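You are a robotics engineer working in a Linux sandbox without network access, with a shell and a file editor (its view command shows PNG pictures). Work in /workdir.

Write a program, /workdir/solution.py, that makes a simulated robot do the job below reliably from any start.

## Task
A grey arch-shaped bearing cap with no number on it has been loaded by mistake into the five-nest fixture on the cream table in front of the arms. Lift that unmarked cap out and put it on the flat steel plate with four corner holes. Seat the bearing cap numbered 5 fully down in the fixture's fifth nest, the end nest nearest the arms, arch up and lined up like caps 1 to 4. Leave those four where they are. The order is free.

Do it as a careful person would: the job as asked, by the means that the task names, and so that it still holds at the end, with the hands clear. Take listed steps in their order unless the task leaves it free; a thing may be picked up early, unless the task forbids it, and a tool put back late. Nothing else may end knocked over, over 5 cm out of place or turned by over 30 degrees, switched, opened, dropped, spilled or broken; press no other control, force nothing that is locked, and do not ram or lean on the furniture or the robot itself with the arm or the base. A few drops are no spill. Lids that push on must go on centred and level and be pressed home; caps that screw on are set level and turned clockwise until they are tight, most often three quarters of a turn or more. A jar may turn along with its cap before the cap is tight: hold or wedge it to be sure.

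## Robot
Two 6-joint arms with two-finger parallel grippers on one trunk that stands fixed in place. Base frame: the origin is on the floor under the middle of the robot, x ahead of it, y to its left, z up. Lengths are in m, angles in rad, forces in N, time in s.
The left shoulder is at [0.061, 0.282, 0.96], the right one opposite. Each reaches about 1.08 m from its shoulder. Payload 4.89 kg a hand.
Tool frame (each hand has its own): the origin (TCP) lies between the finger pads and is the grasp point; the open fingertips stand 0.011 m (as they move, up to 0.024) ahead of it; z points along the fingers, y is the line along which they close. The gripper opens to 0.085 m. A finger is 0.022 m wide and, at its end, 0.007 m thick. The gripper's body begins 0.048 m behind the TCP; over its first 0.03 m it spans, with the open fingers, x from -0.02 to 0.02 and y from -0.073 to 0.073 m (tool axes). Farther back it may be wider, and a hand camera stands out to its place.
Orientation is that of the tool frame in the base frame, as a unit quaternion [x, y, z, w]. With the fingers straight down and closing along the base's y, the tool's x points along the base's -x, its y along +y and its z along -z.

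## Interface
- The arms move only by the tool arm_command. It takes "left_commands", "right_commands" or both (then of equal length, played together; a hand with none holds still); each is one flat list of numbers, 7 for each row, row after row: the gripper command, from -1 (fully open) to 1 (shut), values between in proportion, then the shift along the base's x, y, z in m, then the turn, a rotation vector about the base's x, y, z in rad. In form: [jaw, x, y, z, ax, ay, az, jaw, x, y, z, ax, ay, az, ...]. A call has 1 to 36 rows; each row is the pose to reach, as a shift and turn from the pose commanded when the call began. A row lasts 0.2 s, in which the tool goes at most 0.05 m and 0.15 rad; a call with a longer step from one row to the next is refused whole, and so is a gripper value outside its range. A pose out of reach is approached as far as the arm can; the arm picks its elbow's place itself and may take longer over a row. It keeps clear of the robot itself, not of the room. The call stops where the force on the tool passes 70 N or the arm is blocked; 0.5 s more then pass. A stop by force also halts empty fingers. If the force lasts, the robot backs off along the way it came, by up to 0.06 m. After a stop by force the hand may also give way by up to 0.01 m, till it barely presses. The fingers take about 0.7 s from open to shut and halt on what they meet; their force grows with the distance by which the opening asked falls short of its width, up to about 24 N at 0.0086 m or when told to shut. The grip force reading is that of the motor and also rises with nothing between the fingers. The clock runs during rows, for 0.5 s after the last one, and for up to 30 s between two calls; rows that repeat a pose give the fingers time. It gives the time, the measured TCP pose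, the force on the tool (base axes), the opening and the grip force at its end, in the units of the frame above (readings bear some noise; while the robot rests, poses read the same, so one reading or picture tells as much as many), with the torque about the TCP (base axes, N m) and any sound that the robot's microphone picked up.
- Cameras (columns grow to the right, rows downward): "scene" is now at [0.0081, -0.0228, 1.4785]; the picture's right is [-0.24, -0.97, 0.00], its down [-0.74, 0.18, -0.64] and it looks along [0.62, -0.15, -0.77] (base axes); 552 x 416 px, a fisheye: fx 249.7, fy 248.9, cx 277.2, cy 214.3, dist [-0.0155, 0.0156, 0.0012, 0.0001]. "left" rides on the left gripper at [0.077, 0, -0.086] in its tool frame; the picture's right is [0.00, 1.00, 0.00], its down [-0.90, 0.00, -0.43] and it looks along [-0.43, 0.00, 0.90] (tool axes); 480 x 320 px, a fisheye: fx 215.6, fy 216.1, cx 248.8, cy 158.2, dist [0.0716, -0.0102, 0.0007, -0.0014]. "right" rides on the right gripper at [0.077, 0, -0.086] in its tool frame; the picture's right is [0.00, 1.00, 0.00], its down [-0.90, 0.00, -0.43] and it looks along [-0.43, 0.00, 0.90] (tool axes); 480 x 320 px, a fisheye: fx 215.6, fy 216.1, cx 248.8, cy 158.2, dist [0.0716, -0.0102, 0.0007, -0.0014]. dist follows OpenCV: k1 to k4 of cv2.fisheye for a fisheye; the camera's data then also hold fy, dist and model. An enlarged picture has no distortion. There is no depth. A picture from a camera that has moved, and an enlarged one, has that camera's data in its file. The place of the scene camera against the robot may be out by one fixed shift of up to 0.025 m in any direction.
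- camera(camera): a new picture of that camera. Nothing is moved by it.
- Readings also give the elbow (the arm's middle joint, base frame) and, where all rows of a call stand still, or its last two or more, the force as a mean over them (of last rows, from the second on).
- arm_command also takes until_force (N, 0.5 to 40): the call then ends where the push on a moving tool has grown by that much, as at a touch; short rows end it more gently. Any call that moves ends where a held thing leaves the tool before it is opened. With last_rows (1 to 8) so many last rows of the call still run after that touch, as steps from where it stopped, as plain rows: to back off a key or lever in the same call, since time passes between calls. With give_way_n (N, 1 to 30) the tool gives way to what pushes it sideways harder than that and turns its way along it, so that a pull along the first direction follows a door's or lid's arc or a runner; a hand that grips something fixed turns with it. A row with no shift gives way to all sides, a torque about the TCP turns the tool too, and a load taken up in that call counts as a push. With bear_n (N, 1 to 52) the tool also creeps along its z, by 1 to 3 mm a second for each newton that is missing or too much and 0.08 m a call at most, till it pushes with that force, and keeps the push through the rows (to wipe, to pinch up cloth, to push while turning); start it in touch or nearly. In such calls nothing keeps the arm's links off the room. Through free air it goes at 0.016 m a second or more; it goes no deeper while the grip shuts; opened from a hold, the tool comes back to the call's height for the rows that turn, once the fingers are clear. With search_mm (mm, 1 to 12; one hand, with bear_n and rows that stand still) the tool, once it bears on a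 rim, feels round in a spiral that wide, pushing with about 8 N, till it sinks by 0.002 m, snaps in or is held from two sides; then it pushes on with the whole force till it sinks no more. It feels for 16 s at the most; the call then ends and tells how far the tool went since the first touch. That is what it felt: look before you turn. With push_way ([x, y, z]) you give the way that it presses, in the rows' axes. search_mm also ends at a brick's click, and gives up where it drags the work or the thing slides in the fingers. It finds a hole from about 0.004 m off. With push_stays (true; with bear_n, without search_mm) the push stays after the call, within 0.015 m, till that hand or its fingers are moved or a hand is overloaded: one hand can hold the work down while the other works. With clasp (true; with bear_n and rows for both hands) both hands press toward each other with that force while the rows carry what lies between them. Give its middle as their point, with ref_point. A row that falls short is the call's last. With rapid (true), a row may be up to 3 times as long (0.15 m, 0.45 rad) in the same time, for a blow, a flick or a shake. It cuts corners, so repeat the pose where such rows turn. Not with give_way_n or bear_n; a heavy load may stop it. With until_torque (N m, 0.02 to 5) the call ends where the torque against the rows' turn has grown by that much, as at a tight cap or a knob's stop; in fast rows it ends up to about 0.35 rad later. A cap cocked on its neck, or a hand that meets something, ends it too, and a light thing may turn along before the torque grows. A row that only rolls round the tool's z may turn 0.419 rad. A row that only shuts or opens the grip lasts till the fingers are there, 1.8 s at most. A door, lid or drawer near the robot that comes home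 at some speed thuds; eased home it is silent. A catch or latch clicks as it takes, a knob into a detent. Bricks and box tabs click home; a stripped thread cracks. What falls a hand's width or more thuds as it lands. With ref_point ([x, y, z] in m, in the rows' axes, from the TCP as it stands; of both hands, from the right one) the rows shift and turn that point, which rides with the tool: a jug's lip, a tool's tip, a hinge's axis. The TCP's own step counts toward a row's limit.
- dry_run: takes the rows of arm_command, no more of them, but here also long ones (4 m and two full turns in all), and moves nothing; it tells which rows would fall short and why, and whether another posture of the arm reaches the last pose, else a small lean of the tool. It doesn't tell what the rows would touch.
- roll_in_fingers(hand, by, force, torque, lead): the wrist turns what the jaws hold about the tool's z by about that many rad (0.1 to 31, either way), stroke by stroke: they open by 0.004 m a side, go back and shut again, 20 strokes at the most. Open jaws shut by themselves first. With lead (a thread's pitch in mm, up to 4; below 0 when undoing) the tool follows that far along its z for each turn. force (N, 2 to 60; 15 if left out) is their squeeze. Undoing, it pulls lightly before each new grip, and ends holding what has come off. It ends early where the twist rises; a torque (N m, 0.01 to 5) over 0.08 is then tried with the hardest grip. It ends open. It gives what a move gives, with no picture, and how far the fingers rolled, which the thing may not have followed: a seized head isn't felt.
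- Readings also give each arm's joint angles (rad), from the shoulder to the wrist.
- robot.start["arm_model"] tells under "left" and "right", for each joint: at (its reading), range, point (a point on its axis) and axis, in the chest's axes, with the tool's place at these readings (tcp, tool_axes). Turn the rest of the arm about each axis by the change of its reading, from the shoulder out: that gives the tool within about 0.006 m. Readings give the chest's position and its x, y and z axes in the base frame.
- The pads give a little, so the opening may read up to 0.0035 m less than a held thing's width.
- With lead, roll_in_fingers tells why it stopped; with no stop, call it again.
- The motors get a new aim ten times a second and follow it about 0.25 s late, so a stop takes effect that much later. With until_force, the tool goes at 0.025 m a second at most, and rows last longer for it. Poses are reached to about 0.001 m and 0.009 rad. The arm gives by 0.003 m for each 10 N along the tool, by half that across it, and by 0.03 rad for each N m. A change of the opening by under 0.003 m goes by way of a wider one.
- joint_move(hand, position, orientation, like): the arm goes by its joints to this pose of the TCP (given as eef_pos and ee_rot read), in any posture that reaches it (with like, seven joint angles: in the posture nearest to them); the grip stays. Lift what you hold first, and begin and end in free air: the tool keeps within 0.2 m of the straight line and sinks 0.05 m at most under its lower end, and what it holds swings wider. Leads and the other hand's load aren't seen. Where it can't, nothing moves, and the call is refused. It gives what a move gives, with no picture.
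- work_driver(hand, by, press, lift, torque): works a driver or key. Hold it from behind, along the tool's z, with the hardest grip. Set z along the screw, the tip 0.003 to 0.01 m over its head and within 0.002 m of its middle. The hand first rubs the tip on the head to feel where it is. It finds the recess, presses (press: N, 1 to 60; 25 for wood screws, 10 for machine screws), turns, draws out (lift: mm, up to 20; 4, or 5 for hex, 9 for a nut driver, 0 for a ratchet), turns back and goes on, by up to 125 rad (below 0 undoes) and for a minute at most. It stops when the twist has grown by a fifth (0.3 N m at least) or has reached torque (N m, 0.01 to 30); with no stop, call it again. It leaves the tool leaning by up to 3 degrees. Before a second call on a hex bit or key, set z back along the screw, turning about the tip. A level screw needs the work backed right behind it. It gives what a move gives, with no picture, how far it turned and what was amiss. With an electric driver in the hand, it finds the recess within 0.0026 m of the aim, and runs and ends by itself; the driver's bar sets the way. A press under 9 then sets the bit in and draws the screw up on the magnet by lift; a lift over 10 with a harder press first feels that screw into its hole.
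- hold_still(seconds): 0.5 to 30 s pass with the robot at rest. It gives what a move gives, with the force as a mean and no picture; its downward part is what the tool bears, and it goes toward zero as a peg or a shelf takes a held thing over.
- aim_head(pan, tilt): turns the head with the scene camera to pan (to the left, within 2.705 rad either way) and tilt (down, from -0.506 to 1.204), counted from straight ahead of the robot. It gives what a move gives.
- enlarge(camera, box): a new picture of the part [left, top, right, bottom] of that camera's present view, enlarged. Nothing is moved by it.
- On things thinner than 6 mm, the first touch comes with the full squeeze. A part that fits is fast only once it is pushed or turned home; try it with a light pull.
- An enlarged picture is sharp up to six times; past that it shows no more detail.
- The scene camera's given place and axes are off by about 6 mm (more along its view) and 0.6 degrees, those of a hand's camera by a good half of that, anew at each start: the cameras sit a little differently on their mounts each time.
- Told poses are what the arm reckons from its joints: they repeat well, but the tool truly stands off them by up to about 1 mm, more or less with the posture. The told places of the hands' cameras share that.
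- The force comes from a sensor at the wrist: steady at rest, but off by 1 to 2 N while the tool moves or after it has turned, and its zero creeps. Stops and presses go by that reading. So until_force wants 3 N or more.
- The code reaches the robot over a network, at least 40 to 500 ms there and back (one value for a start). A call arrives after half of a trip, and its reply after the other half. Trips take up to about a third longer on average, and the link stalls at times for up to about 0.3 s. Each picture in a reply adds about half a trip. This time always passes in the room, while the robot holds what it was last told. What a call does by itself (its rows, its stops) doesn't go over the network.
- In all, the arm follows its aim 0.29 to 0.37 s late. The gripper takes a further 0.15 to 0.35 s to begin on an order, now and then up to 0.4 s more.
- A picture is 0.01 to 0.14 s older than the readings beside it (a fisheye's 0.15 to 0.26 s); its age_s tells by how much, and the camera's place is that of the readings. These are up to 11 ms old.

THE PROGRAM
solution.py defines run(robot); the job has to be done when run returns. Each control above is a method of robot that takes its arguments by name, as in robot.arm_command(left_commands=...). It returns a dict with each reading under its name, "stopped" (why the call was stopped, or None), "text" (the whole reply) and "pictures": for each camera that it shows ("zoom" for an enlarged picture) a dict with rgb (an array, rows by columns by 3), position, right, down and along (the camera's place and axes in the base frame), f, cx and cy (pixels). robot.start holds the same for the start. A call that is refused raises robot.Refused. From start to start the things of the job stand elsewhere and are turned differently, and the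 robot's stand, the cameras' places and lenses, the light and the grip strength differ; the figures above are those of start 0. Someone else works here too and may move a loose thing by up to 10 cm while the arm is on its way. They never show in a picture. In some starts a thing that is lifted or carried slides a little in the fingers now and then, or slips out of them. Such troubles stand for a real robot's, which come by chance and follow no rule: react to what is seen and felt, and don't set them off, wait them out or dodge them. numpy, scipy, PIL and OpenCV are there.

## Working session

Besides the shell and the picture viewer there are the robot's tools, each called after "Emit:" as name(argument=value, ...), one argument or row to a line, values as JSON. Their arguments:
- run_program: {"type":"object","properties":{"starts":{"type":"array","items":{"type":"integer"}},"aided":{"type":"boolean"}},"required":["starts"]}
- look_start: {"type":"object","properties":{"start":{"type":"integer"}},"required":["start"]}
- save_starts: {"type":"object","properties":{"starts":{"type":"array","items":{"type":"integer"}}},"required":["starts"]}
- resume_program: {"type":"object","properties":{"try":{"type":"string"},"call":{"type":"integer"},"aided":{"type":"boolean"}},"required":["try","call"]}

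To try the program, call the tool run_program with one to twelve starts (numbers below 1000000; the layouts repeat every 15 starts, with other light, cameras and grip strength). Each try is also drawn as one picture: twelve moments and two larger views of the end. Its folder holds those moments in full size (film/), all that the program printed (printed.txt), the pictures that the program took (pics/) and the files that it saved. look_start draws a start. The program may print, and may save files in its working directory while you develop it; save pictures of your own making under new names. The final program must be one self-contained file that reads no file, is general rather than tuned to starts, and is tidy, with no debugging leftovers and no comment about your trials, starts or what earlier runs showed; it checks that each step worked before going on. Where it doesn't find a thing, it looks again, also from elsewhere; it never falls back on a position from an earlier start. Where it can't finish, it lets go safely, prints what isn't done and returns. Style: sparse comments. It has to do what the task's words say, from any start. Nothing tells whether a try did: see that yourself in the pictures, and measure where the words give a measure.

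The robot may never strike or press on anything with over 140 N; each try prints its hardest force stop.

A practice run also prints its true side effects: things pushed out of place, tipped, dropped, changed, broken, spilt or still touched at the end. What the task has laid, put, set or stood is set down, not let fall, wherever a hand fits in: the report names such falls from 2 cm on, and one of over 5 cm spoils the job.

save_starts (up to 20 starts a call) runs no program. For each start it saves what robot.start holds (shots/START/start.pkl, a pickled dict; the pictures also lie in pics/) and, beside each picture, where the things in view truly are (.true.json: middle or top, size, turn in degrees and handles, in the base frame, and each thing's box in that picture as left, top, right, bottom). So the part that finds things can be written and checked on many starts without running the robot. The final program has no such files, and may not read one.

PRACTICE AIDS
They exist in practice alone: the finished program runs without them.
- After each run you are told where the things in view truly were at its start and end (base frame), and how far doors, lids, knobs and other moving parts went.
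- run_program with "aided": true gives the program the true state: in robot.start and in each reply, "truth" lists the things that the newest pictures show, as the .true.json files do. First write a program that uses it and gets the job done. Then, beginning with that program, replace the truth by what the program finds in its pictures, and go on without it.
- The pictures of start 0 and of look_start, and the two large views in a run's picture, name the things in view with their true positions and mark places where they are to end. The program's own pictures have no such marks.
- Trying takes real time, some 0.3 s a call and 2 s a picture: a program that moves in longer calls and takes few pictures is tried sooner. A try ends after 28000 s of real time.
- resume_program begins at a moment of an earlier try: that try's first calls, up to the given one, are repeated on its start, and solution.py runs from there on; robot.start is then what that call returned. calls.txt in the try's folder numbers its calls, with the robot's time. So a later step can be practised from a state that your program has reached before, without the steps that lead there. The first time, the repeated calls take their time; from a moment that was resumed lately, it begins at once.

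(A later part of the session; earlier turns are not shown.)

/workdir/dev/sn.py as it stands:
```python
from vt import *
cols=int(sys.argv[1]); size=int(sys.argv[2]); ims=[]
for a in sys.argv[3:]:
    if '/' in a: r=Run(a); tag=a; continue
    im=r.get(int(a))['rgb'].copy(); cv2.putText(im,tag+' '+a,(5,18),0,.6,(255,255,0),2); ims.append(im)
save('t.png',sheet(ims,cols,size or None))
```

Emit:
run_program(
  starts=[15,16,17,18,19,20,21,22,23,24,25,26],
)

```text
start 15: the program ran to its end; ended at 218 s after 94 calls; force stops 0; side effects: none; picture: runs/013_start15/film.png
truly, at the start (base frame, m): unmarked bearing cap middle [0.887, 0.17, 0.981], turned 180.0 degrees; steel end plate middle [0.7, 0.18, 0.996], turned 180.0 degrees; bearing cap middle [0.732, 0.029, 1.019], turned -28.0 degrees; fifth gantry nest top [0.888, 0.17, 0.952], turned 180.0 degrees
truly, at the end (base frame, m): unmarked bearing cap middle [0.685, 0.178, 1.031], turned 144.0 degrees; steel end plate middle [0.7, 0.18, 0.996], turned 180.0 degrees; bearing cap middle [0.791, 0.142, 0.947], turned -179.0 degrees; fifth gantry nest top [0.888, 0.17, 0.952], turned 180.0 degrees
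truly, parts that move: fifth air clamp turns from 0 (shut) to 95 (open) degrees: 95 at the start, 95 to 95 on the way, 95 at the end; fourth air clamp turns from 0 (shut) to 95 (open) degrees: 95 at the start, 95 to 95 on the way, 95 at the end; third air clamp turns from 0 (shut) to 95 (open) degrees: 95 at the start, 95 to 95 on the way, 95 at the end; second air clamp turns from 0 (shut) to 95 (open) degrees: 95 at the start, 95 to 95 on the way, 95 at the end
Not done: cap 5 is not in the fifth nest (the fingers have no room round cap 5).
cap 5 is no longer where it was x2; cap 5 slipped out of the fingers x1; the hand has no free way x1; cap 5 slipped out of the fingers x1; the arm was stopped on its way x1; the fingers have no room round cap 5 x8

start 16: the program ran to its end; ended at 107 s after 52 calls; force stops 0; side effects: none; picture: runs/013_start16/film.png
truly, at the start (base frame, m): unmarked bearing cap middle [0.887, 0.17, 0.981], turned 180.0 degrees; steel end plate middle [0.7, 0.18, 0.996], turned 180.0 degrees; bearing cap middle [0.732, 0.042, 1.019], turned 2.0 degrees; fifth gantry nest top [0.888, 0.17, 0.952], turned 180.0 degrees
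truly, at the end (base frame, m): unmarked bearing cap middle [0.685, 0.179, 1.031], turned 144.0 degrees; steel end plate middle [0.7, 0.18, 0.996], turned 180.0 degrees; bearing cap middle [0.887, 0.169, 0.981], turned 0.0 degrees; fifth gantry nest top [0.888, 0.17, 0.952], turned 180.0 degrees
truly, parts that move: fifth air clamp turns from 0 (shut) to 95 (open) degrees: 95 at the start, 95 to 95 on the way, 95 at the end; fourth air clamp turns from 0 (shut) to 95 (open) degrees: 95 at the start, 95 to 95 on the way, 95 at the end; third air clamp turns from 0 (shut) to 95 (open) degrees: 95 at the start, 95 to 95 on the way, 95 at the end; second air clamp turns from 0 (shut) to 95 (open) degrees: 95 at the start, 95 to 95 on the way, 95 at the end

start 17: the program ran to its end; ended at 102 s after 53 calls; force stops 0; side effects: none; picture: runs/013_start17/film.png
truly, at the start (base frame, m): unmarked bearing cap middle [0.887, 0.17, 0.981], turned 180.0 degrees; steel end plate middle [0.7, 0.18, 0.996], turned 180.0 degrees; bearing cap middle [0.731, 0.012, 1.019], turned 162.0 degrees; fifth gantry nest top [0.888, 0.17, 0.952], turned 180.0 degrees
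truly, at the end (base frame, m): unmarked bearing cap middle [0.684, 0.178, 1.031], turned 144.0 degrees; steel end plate middle [0.7, 0.18, 0.996], turned 180.0 degrees; bearing cap middle [0.887, 0.168, 0.981], turned 180.0 degrees; fifth gantry nest top [0.888, 0.17, 0.952], turned 180.0 degrees
truly, parts that move: fifth air clamp turns from 0 (shut) to 95 (open) degrees: 95 at the start, 95 to 95 on the way, 95 at the end; fourth air clamp turns from 0 (shut) to 95 (open) degrees: 95 at the start, 95 to 95 on the way, 95 at the end; third air clamp turns from 0 (shut) to 95 (open) degrees: 95 at the start, 95 to 95 on the way, 95 at the end; second air clamp turns from 0 (shut) to 95 (open) degrees: 95 at the start, 95 to 95 on the way, 95 at the end

start 18: the program ran to its end; ended at 1200 s after 386 calls; force stops 0; side effects: unmarked bearing cap was let fall 3 cm into its place; picture: runs/013_start18/film.png
truly, at the start (base frame, m): unmarked bearing cap middle [0.887, 0.17, 0.981], turned -180.0 degrees; steel end plate middle [0.7, 0.18, 0.996], turned -180.0 degrees; bearing cap middle [0.73, 0.043, 1.019], turned 17.0 degrees; fifth gantry nest top [0.888, 0.17, 0.952], turned -180.0 degrees
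truly, at the end (base frame, m): unmarked bearing cap middle [0.831, 0.185, 0.959], turned 6.0 degrees; steel end plate middle [0.7, 0.18, 0.996], turned -180.0 degrees; bearing cap middle [0.887, 0.169, 0.981], turned 0.0 degrees; fifth gantry nest top [0.888, 0.17, 0.952], turned -180.0 degrees
truly, parts that move: fifth air clamp turns from 0 (shut) to 95 (open) degrees: 95 at the start, 95 to 95 on the way, 95 at the end; fourth air clamp turns from 0 (shut) to 95 (open) degrees: 95 at the start, 95 to 95 on the way, 95 at the end; third air clamp turns from 0 (shut) to 95 (open) degrees: 95 at the start, 95 to 95 on the way, 95 at the end; second air clamp turns from 0 (shut) to 95 (open) degrees: 95 at the start, 95 to 95 on the way, 95 at the end
Not done: the unmarked cap is not on the plate (the fingers have no room round the unmarked cap).
the unmarked cap slipped out of the fingers x1; the fingers have no room round the unmarked cap x13; cap 5 did not come down on its place x1; the fingers have no room round the unmarked cap x14

start 19: the program ran to its end; ended at 356 s after 151 calls; force stops 0; side effects: none; picture: runs/013_start19/film.png
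truly, at the start (base frame, m): unmarked bearing cap middle [0.887, 0.17, 0.981], turned 180.0 degrees; steel end plate middle [0.7, 0.18, 0.996], turned 180.0 degrees; bearing cap middle [0.738, 0.04, 1.019], turned 161.0 degrees; fifth gantry nest top [0.888, 0.17, 0.952], turned 180.0 degrees
truly, at the end (base frame, m): unmarked bearing cap middle [0.685, 0.178, 1.031], turned -36.0 degrees; steel end plate middle [0.7, 0.18, 0.996], turned 180.0 degrees; bearing cap middle [0.887, 0.169, 0.981], turned 180.0 degrees; fifth gantry nest top [0.888, 0.17, 0.952], turned 180.0 degrees
truly, parts that move: fifth air clamp turns from 0 (shut) to 95 (open) degrees: 95 at the start, 95 to 95 on the way, 95 at the end; fourth air clamp turns from 0 (shut) to 95 (open) degrees: 95 at the start, 95 to 95 on the way, 95 at the end; third air clamp turns from 0 (shut) to 95 (open) degrees: 95 at the start, 95 to 95 on the way, 95 at the end; second air clamp turns from 0 (shut) to 95 (open) degrees: 95 at the start, 95 to 95 on the way, 95 at the end
the unmarked cap slipped out of the fingers x1; the arm was stopped on its way x1; the unmarked cap slipped out of the fingers x1; the unmarked cap is no longer where it was x1; the hand has no free way x1; there is no room to set the unmarked cap down x9; the unmarked cap is no longer where it was x1; the unmarked cap slipped out of the fingers x1; the unmarked cap is no longer where it was x1

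start 20: the program ran to its end; ended at 1338 s after 334 calls; force stops 0; side effects: end plate was pushed out of place; picture: runs/013_start20/film.png
truly, at the start (base frame, m): unmarked bearing cap middle [0.887, 0.12, 0.981], turned 180.0 degrees; steel end plate middle [0.7, 0.13, 0.996], turned 180.0 degrees; bearing cap middle [0.731, -0.036, 1.019], turned 163.0 degrees; fifth gantry nest top [0.888, 0.12, 0.952], turned 180.0 degrees
truly, at the end (base frame, m): unmarked bearing cap middle [0.829, 0.101, 0.949], turned 1.0 degrees; steel end plate middle [0.667, 0.196, 0.996], turned -151.0 degrees; bearing cap middle [0.828, 0.12, 0.974], turned -179.0 degrees; fifth gantry nest top [0.888, 0.12, 0.952], turned 180.0 degrees
truly, parts that move: fifth air clamp turns from 0 (shut) to 95 (open) degrees: 95 at the start, 95 to 95 on the way, 95 at the end; fourth air clamp turns from 0 (shut) to 95 (open) degrees: 95 at the start, 95 to 95 on the way, 95 at the end; third air clamp turns from 0 (shut) to 95 (open) degrees: 95 at the start, 95 to 95 on the way, 95 at the end; second air clamp turns from 0 (shut) to 95 (open) degrees: 95 at the start, 95 to 95 on the way, 95 at the end
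Not done: the unmarked cap is not on the plate (the fingers have no room round the unmarked cap).
Not done: cap 5 is not in the fifth nest (cap 5 was not found).
the unmarked cap slipped out of the fingers x1; the fingers have no room round the unmarked cap x1; the unmarked cap slipped out of the fingers x1; the fingers have no room round the unmarked cap x11; cap 5 slipped out of the fingers x1; the hand has no free way x1; cap 5 slipped out of the fingers x1; the hand has no free way x1; cap 5 was not found x9; the fingers have no room round the unmarked cap x14

start 21: the program ran to its end; ended at 101 s after 51 calls; force stops 0; side effects: none; picture: runs/013_start21/film.png
truly, at the start (base frame, m): unmarked bearing cap middle [0.887, 0.17, 0.981], turned 180.0 degrees; steel end plate middle [0.7, 0.18, 0.996], turned 180.0 degrees; bearing cap middle [0.75, 0.01, 1.019], turned 180.0 degrees; fifth gantry nest top [0.888, 0.17, 0.952], turned 180.0 degrees
truly, at the end (base frame, m): unmarked bearing cap middle [0.685, 0.179, 1.031], turned 144.0 degrees; steel end plate middle [0.7, 0.18, 0.996], turned 180.0 degrees; bearing cap middle [0.888, 0.17, 0.981], turned 180.0 degrees; fifth gantry nest top [0.888, 0.17, 0.952], turned 180.0 degrees
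truly, parts that move: fifth air clamp turns from 0 (shut) to 95 (open) degrees: 95 at the start, 95 to 95 on the way, 95 at the end; fourth air clamp turns from 0 (shut) to 95 (open) degrees: 95 at the start, 95 to 95 on the way, 95 at the end; third air clamp turns from 0 (shut) to 95 (open) degrees: 95 at the start, 95 to 95 on the way, 95 at the end; second air clamp turns from 0 (shut) to 95 (open) degrees: 95 at the start, 95 to 95 on the way, 95 at the end

start 22: the program ran to its end; ended at 128 s after 65 calls; force stops 0; side effects: none; picture: runs/013_start22/film.png
truly, at the start (base frame, m): unmarked bearing cap middle [0.887, 0.12, 0.981], turned 180.0 degrees; steel end plate middle [0.7, 0.13, 0.996], turned 180.0 degrees; bearing cap middle [0.75, -0.04, 1.019], turned 180.0 degrees; fifth gantry nest top [0.888, 0.12, 0.952], turned 180.0 degrees
truly, at the end (base frame, m): unmarked bearing cap middle [0.685, 0.129, 1.031], turned 144.0 degrees; steel end plate middle [0.7, 0.13, 0.996], turned 180.0 degrees; bearing cap middle [0.888, 0.12, 0.981], turned 180.0 degrees; fifth gantry nest top [0.888, 0.12, 0.952], turned 180.0 degrees
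truly, parts that move: fifth air clamp turns from 0 (shut) to 95 (open) degrees: 95 at the start, 95 to 95 on the way, 95 at the end; fourth air clamp turns from 0 (shut) to 95 (open) degrees: 95 at the start, 95 to 95 on the way, 95 at the end; third air clamp turns from 0 (shut) to 95 (open) degrees: 95 at the start, 95 to 95 on the way, 95 at the end; second air clamp turns from 0 (shut) to 95 (open) degrees: 95 at the start, 95 to 95 on the way, 95 at the end
the unmarked cap slipped out of the fingers x1; the arm was stopped on its way x1; the hand has no free way x1

start 23: the program ran to its end; ended at 114 s after 51 calls; force stops 0; side effects: none; picture: runs/013_start23/film.png
truly, at the start (base frame, m): unmarked bearing cap middle [0.887, 0.17, 0.981], turned 180.0 degrees; steel end plate middle [0.7, 0.18, 0.996], turned 180.0 degrees; bearing cap middle [0.75, 0.01, 1.019], turned 180.0 degrees; fifth gantry nest top [0.888, 0.17, 0.952], turned 180.0 degrees
truly, at the end (base frame, m): unmarked bearing cap middle [0.684, 0.18, 1.031], turned 144.0 degrees; steel end plate middle [0.7, 0.18, 0.996], turned 180.0 degrees; bearing cap middle [0.887, 0.17, 0.981], turned 180.0 degrees; fifth gantry nest top [0.888, 0.17, 0.952], turned 180.0 degrees
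truly, parts that move: fifth air clamp turns from 0 (shut) to 95 (open) degrees: 95 at the start, 95 to 95 on the way, 95 at the end; fourth air clamp turns from 0 (shut) to 95 (open) degrees: 95 at the start, 95 to 95 on the way, 95 at the end; third air clamp turns from 0 (shut) to 95 (open) degrees: 95 at the start, 95 to 95 on the way, 95 at the end; second air clamp turns from 0 (shut) to 95 (open) degrees: 95 at the start, 95 to 95 on the way, 95 at the end

start 24: the program ran to its end; ended at 118 s after 59 calls; force stops 0; side effects: none; picture: runs/013_start24/film.png
truly, at the start (base frame, m): unmarked bearing cap middle [0.887, 0.12, 0.981], turned 180.0 degrees; steel end plate middle [0.7, 0.13, 0.996], turned 180.0 degrees; bearing cap middle [0.75, -0.04, 1.019], turned 180.0 degrees; fifth gantry nest top [0.888, 0.12, 0.952], turned 180.0 degrees
truly, at the end (base frame, m): unmarked bearing cap middle [0.685, 0.129, 1.031], turned 144.0 degrees; steel end plate middle [0.7, 0.13, 0.996], turned 180.0 degrees; bearing cap middle [0.887, 0.118, 0.981], turned -180.0 degrees; fifth gantry nest top [0.888, 0.12, 0.952], turned 180.0 degrees
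truly, parts that move: fifth air clamp turns from 0 (shut) to 95 (open) degrees: 95 at the start, 95 to 95 on the way, 95 at the end; fourth air clamp turns from 0 (shut) to 95 (open) degrees: 95 at the start, 95 to 95 on the way, 95 at the end; third air clamp turns from 0 (shut) to 95 (open) degrees: 95 at the start, 95 to 95 on the way, 95 at the end; second air clamp turns from 0 (shut) to 95 (open) degrees: 95 at the start, 95 to 95 on the way, 95 at the end
cap 5 is no longer where it was x1

start 25: the program ran to its end; ended at 145 s after 66 calls; force stops 0; side effects: none; picture: runs/013_start25/film.png
truly, at the start (base frame, m): unmarked bearing cap middle [0.887, 0.17, 0.981], turned 180.0 degrees; steel end plate middle [0.7, 0.18, 0.996], turned 180.0 degrees; bearing cap middle [0.75, 0.01, 1.019], turned 180.0 degrees; fifth gantry nest top [0.888, 0.17, 0.952], turned 180.0 degrees
truly, at the end (base frame, m): unmarked bearing cap middle [0.684, 0.179, 1.031], turned 144.0 degrees; steel end plate middle [0.7, 0.18, 0.996], turned 180.0 degrees; bearing cap middle [0.887, 0.169, 0.981], turned 180.0 degrees; fifth gantry nest top [0.888, 0.17, 0.952], turned 180.0 degrees
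truly, parts that move: fifth air clamp turns from 0 (shut) to 95 (open) degrees: 95 at the start, 95 to 95 on the way, 95 at the end; fourth air clamp turns from 0 (shut) to 95 (open) degrees: 95 at the start, 95 to 95 on the way, 95 at the end; third air clamp turns from 0 (shut) to 95 (open) degrees: 95 at the start, 95 to 95 on the way, 95 at the end; second air clamp turns from 0 (shut) to 95 (open) degrees: 95 at the start, 95 to 95 on the way, 95 at the end
the unmarked cap slipped out of the fingers x1; the arm was stopped on its way x1; the hand has no free way x1

start 26: the program ran to its end; ended at 101 s after 51 calls; force stops 0; side effects: none; picture: runs/013_start26/film.png
truly, at the start (base frame, m): unmarked bearing cap middle [0.887, 0.12, 0.981], turned 180.0 degrees; steel end plate middle [0.7, 0.13, 0.996], turned 180.0 degrees; bearing cap middle [0.75, -0.04, 1.019], turned 180.0 degrees; fifth gantry nest top [0.888, 0.12, 0.952], turned 180.0 degrees
truly, at the end (base frame, m): unmarked bearing cap middle [0.684, 0.129, 1.031], turned 144.0 degrees; steel end plate middle [0.7, 0.13, 0.996], turned 180.0 degrees; bearing cap middle [0.887, 0.12, 0.981], turned 180.0 degrees; fifth gantry nest top [0.888, 0.12, 0.952], turned 180.0 degrees
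truly, parts that move: fifth air clamp turns from 0 (shut) to 95 (open) degrees: 95 at the start, 95 to 95 on the way, 95 at the end; fourth air clamp turns from 0 (shut) to 95 (open) degrees: 95 at the start, 95 to 95 on the way, 95 at the end; third air clamp turns from 0 (shut) to 95 (open) degrees: 95 at the start, 95 to 95 on the way, 95 at the end; second air clamp turns from 0 (shut) to 95 (open) degrees: 95 at the start, 95 to 95 on the way, 95 at the end
```

```bash
cd /workdir; for s in 15 18 19 20 22 25; do echo "== $s"; grep -B6 -A1 "slipped" runs/013_start$s/out.txt | grep -v "^[0-9]* enlarge" | cut -c1-150; done
```

```text
== 15
   [20.2] grip -0.307 (0.024 <[ 0.   2.4 50. ] [ 111.6 -111.6   27.8]> 0.052)
49 t97.3 rows 2  at [0.7326, 0.0303, 1.0862] F [0.0, 0.5, -0.1] w 0.0524 
50 t100.3 rows 11 8 at [0.7328, 0.0304, 1.0398] F [-0.3, 0.0, 0.8] w 0.0524 
51 t102.2 rows 2  at [0.7327, 0.0303, 1.0392] F [0.8, -0.4, 0.2] w 0.0241 
52 t104.1 rows 5 20 at [0.7331, 0.0307, 1.057] F [0.0, 0.0, -6.9] w 0.0241 
53 t106.7 rows 14  at [0.7567, 0.1699, 1.0736] F [-1.7, 0.2, 1.8] w 0.0000 stopped in row 10 (left hand): the held thing left the tool; the commanded 
   [20.3] TROUBLE cap 5 slipped out of the fingers
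54 t109.2 rows 8 20 at [0.7569, 0.171, 1.0997] F [-0.3, 0.6, -0.1] w 0.0000 
--
   [31.6] grip -0.403 (0.024 <[ 0.   2.4 50. ] [ 111.6 -111.6   27.8]> 0.052)
64 t133.6 rows 2  at [0.744, 0.0645, 1.0889] F [-0.1, -1.2, -0.3] w 0.0524 
65 t136.7 rows 11 8 at [0.7442, 0.0658, 1.042] F [0.5, -0.5, 0.3] w 0.0524 
66 t138.5 rows 2  at [0.7441, 0.0659, 1.0421] F [0.1, -0.4, 0.3] w 0.0241 
67 t140.8 rows 7 20 at [0.7438, 0.0655, 1.0695] F [-0.7, 0.4, -6.1] w 0.0241 
68 t144.3 rows 13  at [0.8867, 0.171, 1.0365] F [-0.2, 0.9, 0.4] w 0.0000 
   [31.7] TROUBLE cap 5 slipped out of the fingers
69 t145.2 rows 8 20 at [0.8867, 0.171, 1.0366] F [-0.2, 0.4, -0.9] w 0.0000 stopped in row 1 (left hand): the held thing left the tool; the commanded 
== 18
   [17.5] grip -0.413 (0.024 <[ 0.   2.4 50. ] [ 111.6 -111.6   27.8]> 0.052)
18 t45.3 rows 2  at [0.8879, 0.1739, 1.0487] F [-1.5, -3.7, -0.2] w 0.0524 
19 t48.5 rows 11 8 at [0.8871, 0.1735, 1.0021] F [-0.2, 0.1, 0.2] w 0.0524 
20 t50.6 rows 2  at [0.887, 0.1735, 1.0022] F [-0.2, -0.1, 0.2] w 0.0240 
21 t53.4 rows 9 20 at [0.8872, 0.1732, 1.0404] F [0.3, -0.1, -6.8] w 0.0240 
22 t55.0 rows 17  at [0.8455, 0.1747, 1.0577] F [0.9, -0.2, -0.9] w 0.0000 stopped in row 4 (left hand): the held thing left the tool; the commanded p
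   [17.6] TROUBLE the unmarked cap slipped out of the fingers
23 t57.6 rows 8 20 at [0.8454, 0.1731, 1.0888] F [0.1, 0.3, -0.5] w 0.0000 
== 19
   [17.6] confirm the unmarked cap (0.762 0.780) <[887.7 168.9 953.1] [-0.8  0.3 -0.1]>
   [17.7] grip -0.413 (0.024 <[ 0.   2.4 50. ] [ 111.6 -111.6   27.8]> 0.052)
18 t43.0 rows 2  at [0.8877, 0.1713, 1.049] F [-4.1, 4.9, 2.4] w 0.0524 
19 t46.0 rows 11 8 at [0.8881, 0.1719, 1.0035] F [0.2, -0.2, 0.3] w 0.0524 
20 t47.9 rows 2  at [0.8878, 0.1719, 1.0036] F [-1.3, -0.5, 0.6] w 0.0240 
21 t50.6 rows 9 20 at [0.8879, 0.1723, 1.041] F [0.1, -0.1, -0.2] w 0.0000 
   [17.7] TROUBLE the unmarked cap slipped out of the fingers
22 t51.5 rows 8 20 at [0.8879, 0.1723, 1.0408] F [-0.4, 0.0, 0.1] w 0.0000 stopped in row 1 (left hand): the held thing left the tool; the commanded p
--
   [22.1] grip -0.413 (0.024 <[ 0.   2.4 50. ] [ 111.6 -111.6   27.8]> 0.052)
32 t71.1 rows 2  at [0.8883, 0.171, 1.0506] F [-0.8, 0.3, 0.1] w 0.0519 
33 t74.2 rows 11 8 at [0.8882, 0.1715, 1.0039] F [0.6, -0.1, 0.0] w 0.0519 
34 t76.1 rows 2  at [0.8881, 0.1714, 1.0041] F [0.5, -0.7, 0.6] w 0.0240 
35 t78.8 rows 9 20 at [0.8889, 0.171, 1.0415] F [0.1, -0.2, -6.5] w 0.0240 
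36 t80.4 rows 17  at [0.8326, 0.1725, 1.063] F [-0.1, 0.2, -0.1] w 0.0000 stopped in row 4 (left hand): the held thing left the tool; the commanded p
   [22.2] TROUBLE the unmarked cap slipped out of the fingers
37 t82.8 rows 8 20 at [0.8335, 0.1714, 1.093] F [0.0, 0.0, -0.5] w 0.0000 
--
   [52.5] grip 13.122 (0.033 <[15.4  0.  41. ] [-69.3 -69.3  69.3]> 0.061)
99 t244.0 rows 2  at [0.7122, -0.0997, 1.0511] F [-0.1, 0.4, 0.9] w 0.0612 
100 t246.5 rows 8 8 at [0.7121, -0.0991, 1.0191] F [0.1, 0.0, 0.4] w 0.0612 
101 t248.4 rows 2  at [0.7121, -0.099, 1.0193] F [0.6, 0.9, 0.0] w 0.0312 
102 t250.3 rows 5 20 at [0.7128, -0.0996, 1.0371] F [0.2, 0.7, -6.4] w 0.0312 
103 t252.7 rows 21  at [0.6148, -0.0867, 1.0505] F [0.0, 0.5, -1.1] w 0.0000 stopped in row 7 (left hand): the held thing left the tool; the commanded
   [52.8] TROUBLE the unmarked cap slipped out of the fingers
104 t255.1 rows 8 20 at [0.627, -0.0871, 1.0816] F [-0.1, -0.1, -0.6] w 0.0000 
== 20
   [17.3] grip -0.411 (0.024 <[ 0.   2.4 50. ] [ 111.6 -111.6   27.8]> 0.052)
18 t39.6 rows 2  at [0.8864, 0.1216, 1.0496] F [2.8, 2.1, -2.7] w 0.0523 
19 t42.5 rows 11 8 at [0.8864, 0.1223, 1.0038] F [0.1, -0.1, 0.3] w 0.0523 
20 t44.2 rows 2  at [0.8867, 0.1223, 1.004] F [1.8, -0.5, 0.4] w 0.0240 
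21 t46.7 rows 9 20 at [0.887, 0.1225, 1.0412] F [-0.2, 0.1, -6.4] w 0.0240 
22 t48.9 rows 17  at [0.7387, 0.1231, 1.0782] F [-0.8, 0.6, 0.0] w 0.0000 stopped in row 8 (left hand): the held thing left the tool; the commanded p
   [17.4] TROUBLE the unmarked cap slipped out of the fingers
23 t51.2 rows 8 20 at [0.7394, 0.1226, 1.108] F [0.1, -0.2, 0.0] w 0.0000 
--
   [32.9] grip 25.741 (0.034 <[-14.9 -39.   -4.2] [ 0. 76.  0.]> 0.050)
42 t97.3 rows 2  at [0.8146, 0.1066, 1.0172] F [-3.3, -1.0, 1.1] w 0.0499 
43 t100.2 rows 11 8 at [0.8016, 0.1085, 0.976] F [0.0, -0.1, 0.0] w 0.0499 
44 t101.9 rows 2  at [0.8016, 0.1082, 0.9762] F [0.1, -0.6, 0.2] w 0.0293 
45 t104.7 rows 10 20 at [0.8014, 0.108, 1.0186] F [-0.1, 0.0, -6.4] w 0.0293 
46 t107.0 rows 23  at [0.727, 0.1079, 1.0932] F [0.2, 0.0, -0.8] w 0.0000 stopped in row 8 (left hand): the held thing left the tool; the commanded p
   [33.2] TROUBLE the unmarked cap slipped out of the fingers
47 t109.3 rows 8 20 at [0.7151, 0.1074, 1.124] F [0.0, 0.1, -0.3] w 0.0000 
--
   [110.1] grip -0.403 (0.024 <[ 0.   2.4 50. ] [ 111.6 -111.6   27.8]> 0.052)
150 t371.4 rows 2  at [0.7313, -0.0332, 1.0874] F [-0.2, -0.1, -1.4] w 0.0523 
151 t374.3 rows 11 8 at [0.7312, -0.0342, 1.0395] F [-0.6, 0.0, 0.2] w 0.0523 
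152 t376.0 rows 2  at [0.7316, -0.0341, 1.0396] F [-1.2, -0.3, 0.3] w 0.0240 
153 t377.7 rows 5 20 at [0.7317, -0.0342, 1.0573] F [-0.1, 0.2, -6.7] w 0.0240 
154 t381.7 rows 15  at [0.8861, 0.1216, 1.0385] F [0.6, 0.7, -0.2] w 0.0000 stopped in row 15 (left hand): the held thing left the tool; the commanded
   [110.2] TROUBLE cap 5 slipped out of the fingers
155 t384.0 rows 8 20 at [0.8859, 0.122, 1.0677] F [0.0, -0.2, -0.4] w 0.0000 
--
   [138.0] grip -0.528 (0.024 <[ 0.   2.4 50. ] [ 111.6 -111.6   27.8]> 0.052)
184 t458.2 rows 2  at [0.6613, -0.0078, 1.0866] F [-1.7, -2.5, -0.6] w 0.0523 
185 t461.1 rows 11 8 at [0.6615, -0.0079, 1.0401] F [-0.6, 0.2, 0.0] w 0.0523 
186 t462.6 rows 2  at [0.6616, -0.0079, 1.0401] F [-0.5, -0.2, 0.3] w 0.0240 
187 t464.3 rows 5 20 at [0.6617, -0.008, 1.0577] F [0.3, -0.1, -6.5] w 0.0240 
188 t468.0 rows 16  at [0.8314, 0.1201, 1.0578] F [0.9, 0.0, 0.2] w 0.0000 stopped in row 15 (left hand): the held thing left the tool; the commanded 
   [138.2] TROUBLE cap 5 slipped out of the fingers
189 t470.3 rows 8 20 at [0.8309, 0.1218, 1.0857] F [0.1, 0.3, -0.5] w 0.0000 
== 22
   [17.9] confirm the unmarked cap (0.744 0.714) <[886.9 121.1 951.5] [-0.1  0.7  0.1]>
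   [18.1] grip -0.412 (0.024 <[ 0.   2.4 50. ] [ 111.6 -111.6   27.8]> 0.052)
18 t39.6 rows 2  at [0.8875, 0.1236, 1.0488] F [0.7, -1.0, 0.4] w 0.0524 
19 t42.4 rows 11 8 at [0.8879, 0.1238, 1.0008] F [-0.6, -0.3, 0.4] w 0.0524 
20 t44.0 rows 2  at [0.8878, 0.1238, 1.001] F [-0.8, -0.2, 0.1] w 0.0240 
21 t46.5 rows 9 20 at [0.8872, 0.1238, 1.0395] F [0.3, -0.8, -0.9] w 0.0000 
   [18.2] TROUBLE the unmarked cap slipped out of the fingers
22 t47.4 rows 8 20 at [0.8873, 0.1239, 1.0392] F [0.0, 0.5, 0.1] w 0.0000 stopped in row 2 (left hand): the held thing left the tool; the commanded p
== 25
   [16.7] confirm the unmarked cap (0.791 0.752) <[885.9 169.8 952.3] [-0.2  1.3 -0.1]>
   [16.9] grip -0.411 (0.024 <[ 0.   2.4 50. ] [ 111.6 -111.6   27.8]> 0.052)
18 t42.2 rows 2  at [0.887, 0.1723, 1.0492] F [-5.5, 0.6, -5.1] w 0.0524 
19 t45.3 rows 11 8 at [0.8864, 0.1721, 1.001] F [0.0, -0.5, 0.9] w 0.0524 
20 t47.2 rows 2  at [0.8866, 0.1722, 1.001] F [1.0, 0.3, 0.6] w 0.0240 
21 t49.9 rows 9 20 at [0.8869, 0.1721, 1.0393] F [0.5, 0.2, -0.6] w 0.0000 
   [17.0] TROUBLE the unmarked cap slipped out of the fingers
22 t50.8 rows 8 20 at [0.8869, 0.1722, 1.0392] F [-0.1, -0.2, -0.1] w 0.0000 stopped in row 1 (left hand): the held thing left the tool; the commanded
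```

```bash
cd /workdir; for s in 15 18 19 20; do echo "== $s"; grep -E "home\?|nudge|TROUBLE.*slipped|touch|confirm the plate" runs/013_start$s/out.txt | sed 's/^ *\[[0-9.]*\] //; s/the unmarked cap/U/' | cut -c1-110 | head -34; done
```

```text
== 15
confirm the plate (0.844) <[ 699.6  178.9 1004.3] [-0.   0.  -0.1]>
home? U <[186.8  -9.6 -52.7] [-0.  0. -0.]>
confirm the plate (0.700) <[ 699.8  179.4 1004. ] [-0.   0.  -0.2]>
touch True <[ 0.6 -0.4 -2.7] [ 0.2 -0.2  0.2]>
confirm the plate (0.637) <[ 700.2  178.6 1004.3] [-0.  -0.  -0.2]>
home? U <[-15.5  -1.3  -3.4] [ -0.    0.  -35.9]>
home? cap 5 <[-154.6 -141.3   37.8] [ -0.    0.  -27.9]>
home? cap 5 <[-154.5 -141.5   37.4] [ -0.    0.  -27.9]>
home? cap 5 <[-154.5 -141.3   37.7] [ -0.    0.  -27.9]>
TROUBLE cap 5 slipped out of the fingers
home? cap 5 <[-144.8 -106.3   39.2] [  0.3   1.6 -16.8]>
TROUBLE cap 5 slipped out of the fingers
home? cap 5 <[-68.  -27.5   7.4] [   0.9 -109.7    0.2]>
home? cap 5 <[-67.6 -27.3   7.2] [   0.6 -108.7    0.6]>
home? cap 5 <[-67.8 -27.5   7.3] [   0.7 -108.7    0.6]>
home? cap 5 <[-67.4 -27.3   7.3] [   0.7 -108.7    0.6]>
home? cap 5 <[-67.4 -27.3   7.4] [   0.6 -108.6    0.5]>
home? cap 5 <[-67.4 -27.4   7.1] [   0.6 -108.6    0.6]>
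home? cap 5 <[-67.6 -27.3   7.6] [   0.5 -108.8    0.7]>
home? cap 5 <[-67.5 -27.3   7.5] [   0.6 -108.7    0.6]>
confirm the plate (0.631) <[ 699.9  179.2 1004.3] [-0.  -0.  -0.2]>
home? U <[-15.5  -1.3  -3.4] [ -0.    0.  -35.9]>
== 18
confirm the plate (0.835) <[ 700.3  180.7 1004.8] [ 0.  -0.   0.1]>
home? U <[186.7 -10.2 -52.3] [-0.   0.  -0.2]>
TROUBLE U slipped out of the fingers
home? U <[128.7  -9.1 -11.7] [  10.1 -178.9   -9.2]>
nudge (0 -0.044 0) 0 25 -12 [-0.0085 -0.0011  0.    ]
home? U <[129.8  -5.3 -14.2] [ -8.9 178.4   0.5]>
nudge (0 -0.044 0) 0 25 -12 [-0.0108 -0.0014  0.    ]
home? U <[130.4  -6.1 -13.1] [-10.9 178.4   4.8]>
nudge (0 -0.044 0) 0 25 -12 [-0.0111 -0.0016  0.    ]
home? U <[131.1  -3.1 -13.5] [ -9.2 177.1  -6.2]>
nudge (0 -0.044 0) 0 25 -12 [-0.0127 -0.0015  0.    ]
home? U <[132.6  -2.8 -13.9] [-10.6 177.1  -6.5]>
nudge (0 -0.044 0) 0 25 -12 [-0.0143 -0.0015  0.    ]
home? U <[133.7  -2.6 -14. ] [-12.3 177.5  -4.6]>
nudge (0 -0.044 0) 0 25 -12 [-0.0151 -0.0018  0.    ]
home? U <[133.6  -2.6 -14.2] [-12.5 177.6  -4.5]>
nudge (0 -0.044 0) 0 25 -12 [-0.0149 -0.0018  0.    ]
home? U <[132.4  -4.6 -13.5] [-14.  179.3   3. ]>
nudge (0 -0.044 0) 0 25 -12 [-0.0127 -0.0019  0.    ]
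home? U <[132.6  -4.6 -13.3] [  15.1 -179.1   -4.4]>
nudge (0 -0.044 0) 0 25 -12 [-0.0127 -0.002   0.    ]
home? U <[132.   -4.7 -13.3] [-15.6 179.1   4.3]>
nudge (0 -0.044 0) 0 25 -12 [-0.0122 -0.002   0.    ]
home? U <[133.6  -3.8 -12.9] [-21.2 178.4   4.5]>
nudge (0 -0.044 0) 0 25 -12 [-0.0139 -0.0023  0.    ]
home? U <[132.8  -3.5 -13.4] [-22.3 178.4   4.2]>
nudge (0 -0.044 0) 0 25 -12 [-0.013  -0.0023  0.    ]
home? U <[132.7  -2.8 -13. ] [-24.3 178.2   4.5]>
nudge (0 -0.044 0) 0 25 -12 [-0.0129 -0.0026  0.    ]
home? cap 5 <[-156.  -127.6   37.2] [ 0.   0.  17.2]>
touch False <[ 0.  -0.6 -0.3] [ 0.1 -0.5 -0.1]>
touch True <[ 0.4 -0.2  0.3] [-0.2  0.1  0.3]>
home? cap 5 <[-0.2 -0.6 -0.2] [-0.   0.   0.3]>
home? U <[132.   -2.2 -13.2] [-25.1 178.    5.3]>
== 19
confirm the plate (0.839) <[ 702.3  178.8 1003.9] [-0.   0.   0.1]>
home? U <[185.7  -9.9 -51.1] [-0.   0.  -0.2]>
TROUBLE U slipped out of the fingers
home? U <[186.6 -10.7 -51.5] [-0.  0. -1.]>
TROUBLE U slipped out of the fingers
home? U <[154.3   9.3 -22.5] [   1.6 -132.4    5.9]>
home? U <[153.5   9.5 -21.9] [   1.5 -132.6    6.1]>
home? cap 5 <[-148.6 -130.1   37.1] [ -0.   -0.  -18.6]>
touch True <[ 0.3 -0.8  3.8] [ 0.1 -0.3 -0.1]>
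home? cap 5 <[-0.1 -1.   0.2] [-0.  0. -0.]>
home? U <[ -30.5 -281.8    0.7] [-122.4   -5.  -126.2]>
home? U <[ -31.  -281.7    1.1] [-123.8   -4.9 -125.1]>
TROUBLE U slipped out of the fingers
home? U <[ -52.2 -280.1    1.7] [-1.  89.6  0.3]>
home? U <[ -52.2 -280.     1.4] [-0.6 89.7  0.4]>
touch True <[-0.6  0.2  0.4] [-0.1 -0.2  0.2]>
home? U <[ -37.9 -137.2  -14.6] [-0.  -0.   0.5]>
confirm the plate (0.586) <[ 701.3  178.9 1005.3] [-0. -0.  0.]>
touch True <[ 0.2 -0.9 -2.4] [-0.1  0.1  0.1]>
confirm the plate (0.673) <[ 702.3  179.2 1005. ] [-0.  -0.   0.1]>
home? U <[-16.2  -1.5  -3.8] [ -0.    0.  -35.7]>
== 20
confirm the plate (0.803) <[ 699.7  129.3 1005.3] [-0.  0.  0.]>
home? U <[186.9 -10.  -52.5] [-0.   0.  -0.1]>
TROUBLE U slipped out of the fingers
home? U <[ 96.2 -21.6 -44.1] [ -8.6 106.1  10.1]>
nudge (-0.012 0 0.036) 0 25 0 [0.   0.04 0.  ]
home? U <[ 95.8  18.1 -42.7] [ -4.  108.2   7.5]>
TROUBLE U slipped out of the fingers
home? U <[ 64.5 -32.6 -63.8] [-0.6 70.8 -0.3]>
nudge (-0.012 0 0.036) 0 25 0 [0.0279 0.0068 0.    ]
home? U <[ 92.4 -28.8 -42.4] [ -1.7 109.8   1. ]>
nudge (-0.012 0 0.036) 0 25 0 [0.008 0.    0.   ]
home? U <[ 92.1 -28.7 -41.9] [ -1.6 109.6   0.8]>
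nudge (-0.012 0 0.036) 0 25 0 [0.008 0.    0.   ]
home? U <[ 92.  -28.5 -41.8] [ -1.7 109.6   0.9]>
nudge (-0.012 0 0.036) 0 25 0 [0.008 0.    0.   ]
home? U <[ 92.2 -28.6 -41.9] [ -1.6 109.6   0.9]>
nudge (-0.012 0 0.036) 0 25 0 [0.008 0.    0.   ]
home? U <[ 92.2 -28.5 -41.9] [ -1.6 109.7   0.9]>
nudge (-0.012 0 0.036) 0 25 0 [0.008 0.    0.   ]
home? U <[ 92.1 -28.8 -41.8] [ -1.6 109.6   0.9]>
nudge (-0.012 0 0.036) 0 25 0 [0.008 0.    0.   ]
home? U <[ 92.1 -28.6 -41.9] [ -1.6 109.5   0.9]>
nudge (-0.012 0 0.036) 0 25 0 [0.008 0.    0.   ]
home? U <[ 92.4 -28.6 -42.1] [ -1.6 109.5   0.9]>
nudge (-0.012 0 0.036) 0 25 0 [0.008 0.    0.   ]
home? U <[ 92.4 -28.5 -42.1] [ -1.6 109.4   1. ]>
nudge (-0.012 0 0.036) 0 25 0 [0.008 0.    0.   ]
home? U <[ 92.4 -28.6 -42. ] [ -1.6 109.6   0.9]>
nudge (-0.012 0 0.036) 0 25 0 [0.008 0.    0.   ]
home? cap 5 <[-155.9 -155.6   36.7] [ -0.    0.  -16.7]>
TROUBLE cap 5 slipped out of the fingers
home? cap 5 <[-46.5  -0.5  26.2] [ 8.9 82.5  0.6]>
touch True <[ 0.5 -0.  -0.9] [-0.4 -0.8  0. ]>
home? cap 5 <[-225.1 -130.1   36.8] [ 0.  -0.   0.6]>
```

View /workdir/runs/013_start20/film.png

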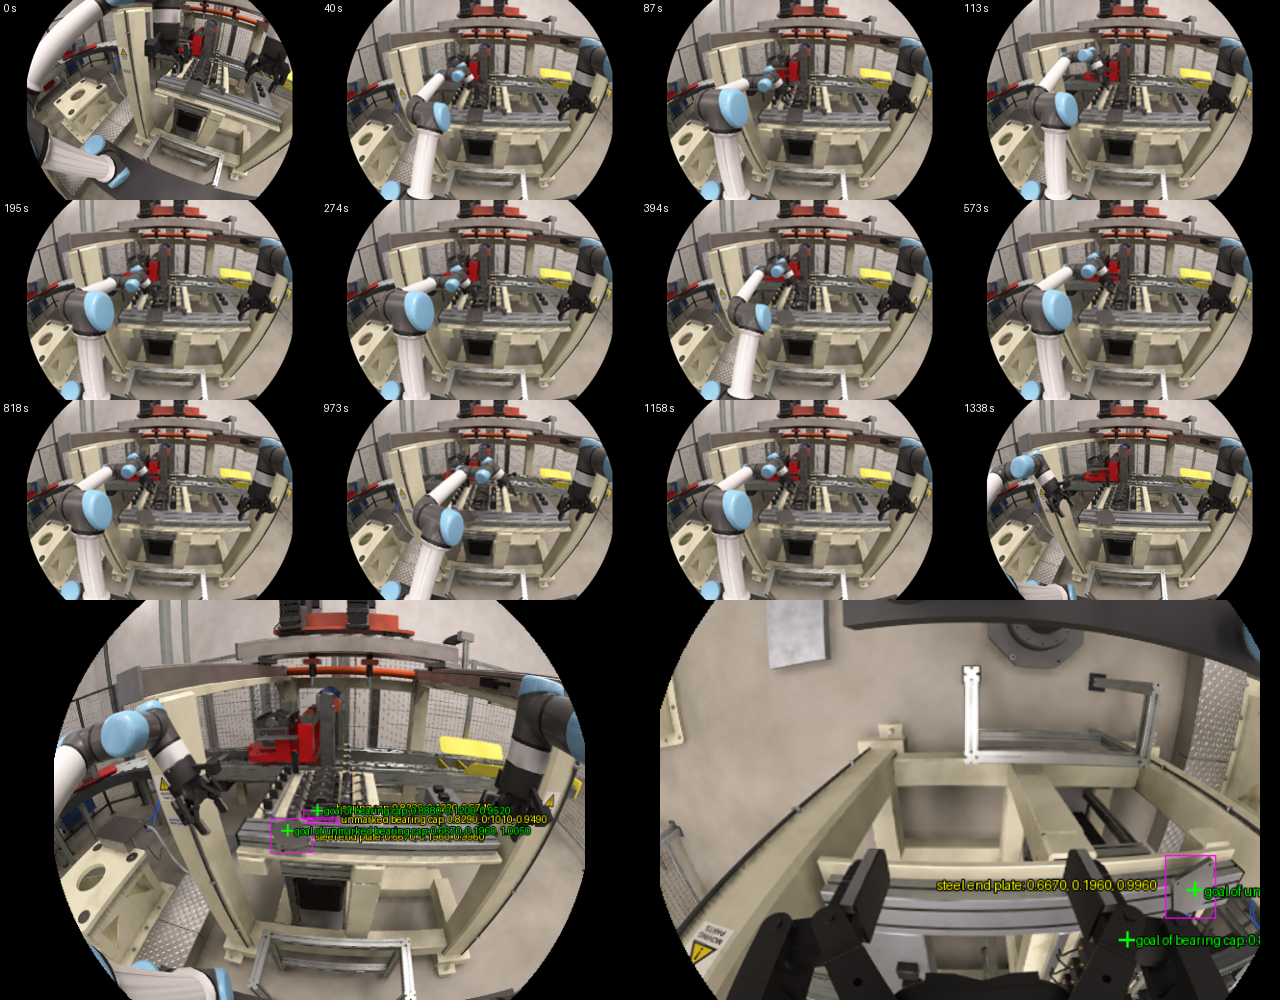

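```bash
cd /workdir; sed -n '/^150 t/,/^197 /p' runs/013_start20/out.txt | sed 's/^ *\[[0-9.]*\] /   /' | cut -c1-130 | grep -v "rows 2 "; sed -n '/^40 /,/^62 /p' runs/013_start19/out.txt | sed 's/^ *\[[0-9.]*\] /   /' | cut -c1-130 | uniq | grep -v "rows 2 "
```

```text
151 t374.3 rows 11 8 at [0.7312, -0.0342, 1.0395] F [-0.6, 0.0, 0.2] w 0.0523 
153 t377.7 rows 5 20 at [0.7317, -0.0342, 1.0573] F [-0.1, 0.2, -6.7] w 0.0240 
154 t381.7 rows 15  at [0.8861, 0.1216, 1.0385] F [0.6, 0.7, -0.2] w 0.0000 stopped in row 15 (left hand): the held thing left the
   TROUBLE cap 5 slipped out of the fingers
155 t384.0 rows 8 20 at [0.8859, 0.122, 1.0677] F [0.0, -0.2, -0.4] w 0.0000 
   TROUBLE the hand has no free way
156 t394.2 rows 4 20 at [0.8859, 0.1219, 1.0814] F [-0.1, -0.3, 0.0] w 0.0000 
157 t396.4 rows 3  at [0.8676, 0.1511, 1.1191] F [0.2, 0.2, 0.3] w 0.0000 
159 enlarge [142, 51, 354, 263]
   confirm cap 5 (0.424) <[846.4 118.1 979.6] [ 4.9 59.3 -3.9]>
160 t401.5 rows 3  at [0.8597, 0.1513, 1.1533] F [0.3, 0.3, 0.5] w 0.0852 
161 enlarge [141, 51, 355, 265]
   search cap 5 45 0.337 <[ 805.3    9.3 1001. ] [-30.2   9.6   3.3]>
   search cap 5 1872 0.794 <[839.2 118.  983.9] [ 4.8 83.  -4.3]>
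162 t414.5 rows 4  at [0.8483, 0.1477, 1.089] F [0.2, 0.0, 0.3] w 0.0852 
163 enlarge [142, 51, 354, 263]
   confirm cap 5 (0.751 0.644) <[840.  119.  979.4] [ 8.9 82.5  0.6]>
   home? cap 5 <[-46.5  -0.5  26.2] [ 8.9 82.5  0.6]>
   grip 14.371 (0.033 <[-13.6   7.2  41. ] [-53.7  89.3 -89.3]> 0.061)
165 t419.8 rows 4  at [0.8745, 0.1173, 1.0343] F [0.2, 0.2, 0.3] w 0.0612 
166 enlarge [162, 91, 368, 297]
   confirm cap 5 (0.676 0.664 0.576) <[838.1 118.2 984.9] [ 5.5 88.1 -4.2]>
   grip 14.344 (0.033 <[-13.6   7.2  41. ] [-53.7  89.3 -89.3]> 0.061)
167 t424.0 rows 3  at [0.8788, 0.1206, 1.0366] F [0.0, 0.3, -0.3] w 0.0612 
168 t426.5 rows 9 8 at [0.8785, 0.12, 0.9998] F [0.0, -0.6, 0.3] w 0.0612 
170 t430.3 rows 5 20 at [0.8791, 0.1202, 1.0175] F [-0.2, 0.7, -6.4] w 0.0341 
171 t436.3 rows 24  at [0.6451, -0.0032, 1.0672] F [2.1, 3.2, -5.3] w 0.0341 
173 enlarge [132, 44, 406, 318]
   in hand 0.569 <[ 1.2  1.9 -0.5] [ 0.  -0.  -2.4]>
175 t441.4 rows 7 9 at [0.6439, -0.0056, 1.0315] F [-0.2, 0.0, -3.9] w 0.0336 stopped in row 7 (left hand): the force on the tool 
   touch True <[ 0.5 -0.  -0.9] [-0.4 -0.8  0. ]>
177 t445.4 rows 9 12 at [0.6087, -0.006, 1.0313] F [0.3, 0.0, -0.4] w 0.0456 
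178 t450.9 rows 24  at [0.6782, 0.0227, 1.1197] F [-2.4, -3.2, -0.9] w 0.0456 
180 enlarge [142, 50, 356, 264]
   confirm cap 5 (0.829) <[661.7 -10.7 990. ] [ 0.1 -0.3  0.6]>
   home? cap 5 <[-225.1 -130.1   36.8] [ 0.  -0.   0.6]>
   grip -0.528 (0.024 <[ 0.   2.4 50. ] [ 111.6 -111.6   27.8]> 0.052)
182 t456.2 rows 3  at [0.6616, -0.0086, 1.0865] F [-2.0, -2.7, -1.4] w 0.0523 
183 enlarge [155, 104, 343, 292]
   confirm cap 5 (0.820 0.689) <[661.7 -10.6 990. ] [-0.1 -0.4  0.7]>
   grip -0.528 (0.024 <[ 0.   2.4 50. ] [ 111.6 -111.6   27.8]> 0.052)
185 t461.1 rows 11 8 at [0.6615, -0.0079, 1.0401] F [-0.6, 0.2, 0.0] w 0.0523 
187 t464.3 rows 5 20 at [0.6617, -0.008, 1.0577] F [0.3, -0.1, -6.5] w 0.0240 
188 t468.0 rows 16  at [0.8314, 0.1201, 1.0578] F [0.9, 0.0, 0.2] w 0.0000 stopped in row 15 (left hand): the held thing left the 
   TROUBLE cap 5 slipped out of the fingers
189 t470.3 rows 8 20 at [0.8309, 0.1218, 1.0857] F [0.1, 0.3, -0.5] w 0.0000 
   TROUBLE the hand has no free way
190 t481.2 rows 5 20 at [0.8308, 0.1218, 1.1039] F [-0.4, -0.2, -0.5] w 0.0000 
191 t482.7 rows 3  at [0.8114, 0.1502, 1.1377] F [0.0, 0.7, -0.1] w 0.0000 
193 enlarge [142, 52, 354, 264]
   confirm cap 5 (0.172) <[ 827.3  126.5 1019.8] [16.8  5.4  6.3]>
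195 enlarge [142, 50, 356, 264]
   search cap 5 45 0.331 <[764.2  24.7 876.8] [-13.5   3.9   1.7]>
   search cap 5 1872 0.343 <[769.3  59.8 998.6] [   0.3 -171.4   14. ]>
196 t504.3 rows 4  at [0.7851, 0.0916, 1.1536] F [-0.7, 0.3, 0.4] w 0.0847 
197 enlarge [141, 50, 355, 264]
40 enlarge [143, 53, 351, 261]
   confirm the unmarked cap (0.214) <[ 850.1  160.3 1024.2] [-15.2 -15.7  -0.1]>
41 t93.2 rows 3  at [0.8071, 0.2019, 1.1538] F [-0.2, 0.0, -0.4] w 0.0851 
42 enlarge [142, 51, 356, 265]
   search the unmarked cap 45 0.365 <[ 869.8  280.1 1047.5] [ 20.8  17.9 -88.7]>
   search the unmarked cap 1872 0.743 <[856.9 188.4 981.8] [   1.6 -132.4    6.2]>
43 t110.3 rows 5  at [0.8167, 0.2186, 1.065] F [0.3, 0.4, -0.8] w 0.0851 
44 enlarge [142, 51, 354, 263]
   confirm the unmarked cap (0.724 0.650) <[856.6 188.4 981.4] [   1.7 -132.4    5.9]>
   home? the unmarked cap <[154.3   9.3 -22.5] [   1.6 -132.4    5.9]>
   grip 25.562 (0.034 <[ 14.9 -39.   -4.2] [ 110.8   -0.  -141.8]> 0.062)
46 t119.5 rows 24  at [0.8169, 0.1808, 1.0651] F [6.3, -8.5, -4.6] w 0.0620 
47 t124.8 rows 22  at [0.8281, 0.1507, 1.023] F [9.1, -12.1, -5.1] w 0.0620 
48 enlarge [102, 93, 296, 287]
   confirm the unmarked cap (0.689 0.680 0.316) <[856.2 188.5 982.8] [   2.2 -132.7    5.6]>
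   TROUBLE the unmarked cap is no longer where it was
49 t131.8 rows 24  at [0.8162, 0.1856, 1.0651] F [5.9, -7.3, -4.0] w 0.0620 
50 t137.1 rows 22  at [0.8161, 0.2183, 1.064] F [0.0, 0.1, -0.2] w 0.0620 
52 enlarge [141, 50, 355, 264]
   confirm the unmarked cap (0.729) <[855.8 188.6 982. ] [   1.7 -132.6    6.2]>
   home? the unmarked cap <[153.5   9.5 -21.9] [   1.5 -132.6    6.1]>
   grip 25.562 (0.034 <[ 14.9 -39.   -4.2] [ 110.8   -0.  -141.8]> 0.062)
54 t147.8 rows 24  at [0.8172, 0.1815, 1.0644] F [6.3, -8.2, -4.5] w 0.0620 
55 t153.1 rows 22  at [0.8266, 0.1508, 1.0235] F [8.5, -12.3, -5.2] w 0.0620 
56 enlarge [102, 93, 296, 287]
   confirm the unmarked cap (0.680 0.467) <[855.5 188.7 983.2] [   2.3 -133.     5.4]>
   grip 25.563 (0.034 <[ 14.9 -39.   -4.2] [ 110.8   -0.  -141.8]> 0.062)
58 t158.7 rows 9 8 at [0.8514, 0.1499, 0.9996] F [0.4, -0.2, 0.3] w 0.0620 
60 t162.9 rows 7 20 at [0.8516, 0.1496, 1.0273] F [-0.2, -0.3, -6.1] w 0.0293 
61 t168.8 rows 24  at [0.6608, 0.036, 1.0873] F [-2.0, 3.0, -5.6] w 0.0288 
62 t172.9 rows 16  at [0.6596, -0.0611, 1.0404] F [-6.7, 6.6, 3.8] w 0.0288 
```

```bash
cd /workdir/dev; grep -n "enlarge" ../runs/013_start20/out.txt | awk -F'[: ]' '{printf $2" "}' | head -c 400; python3 sn.py 4 320 013/20 149 157 181 191
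```

```text
5 8 10 12 14 17 26 28 30 38 41 50 52 54 62 64 66 74 82 90 98 106 114 122 130 138 146 149 159 161 163 166 173 180 183 193 195 197 199 201 203 205 207 209 211 213 215 217 219 221 223 225 227 229 231 233 235 237 239 241 243 245 247 249 251 253 255 257 259 261 263 265 267 269 271 273 275 277 279 281 283 285 287 289 291 293 295 297 299 301 303 305 307 309 311 313 315 317 319 321 323 325 327 329 331 333Traceback (most recent call last):
  File "/workdir/dev/sn.py", line 5, in <module>
    im=r.get(int(a))['rgb'].copy(); cv2.putText(im,tag+' '+a,(5,18),0,.6,(255,255,0),2); ims.append(im)
       ~~~~~^^^^^^^^
  File "/workdir/dev/vt.py", line 35, in get
    def get(s,id): return [p for p in s.pics if (p['n']==id if isinstance(id,int) else p['id'].startswith(id))][0]
                          ~~~~~~~~~~~~~~~~~~~~~~~~~~~~~~~~~~~~~~~~~~~~~~~~~~~~~~~~~~~~~~~~~~~~~~~~~~~~~~~~~~~~~^^^
IndexError: list index out of range
```

```bash
cd /workdir/dev; python3 sn.py 4 300 013/20 28 52 161 166 173 180 193 195 && echo ok
```

```text
ok
```

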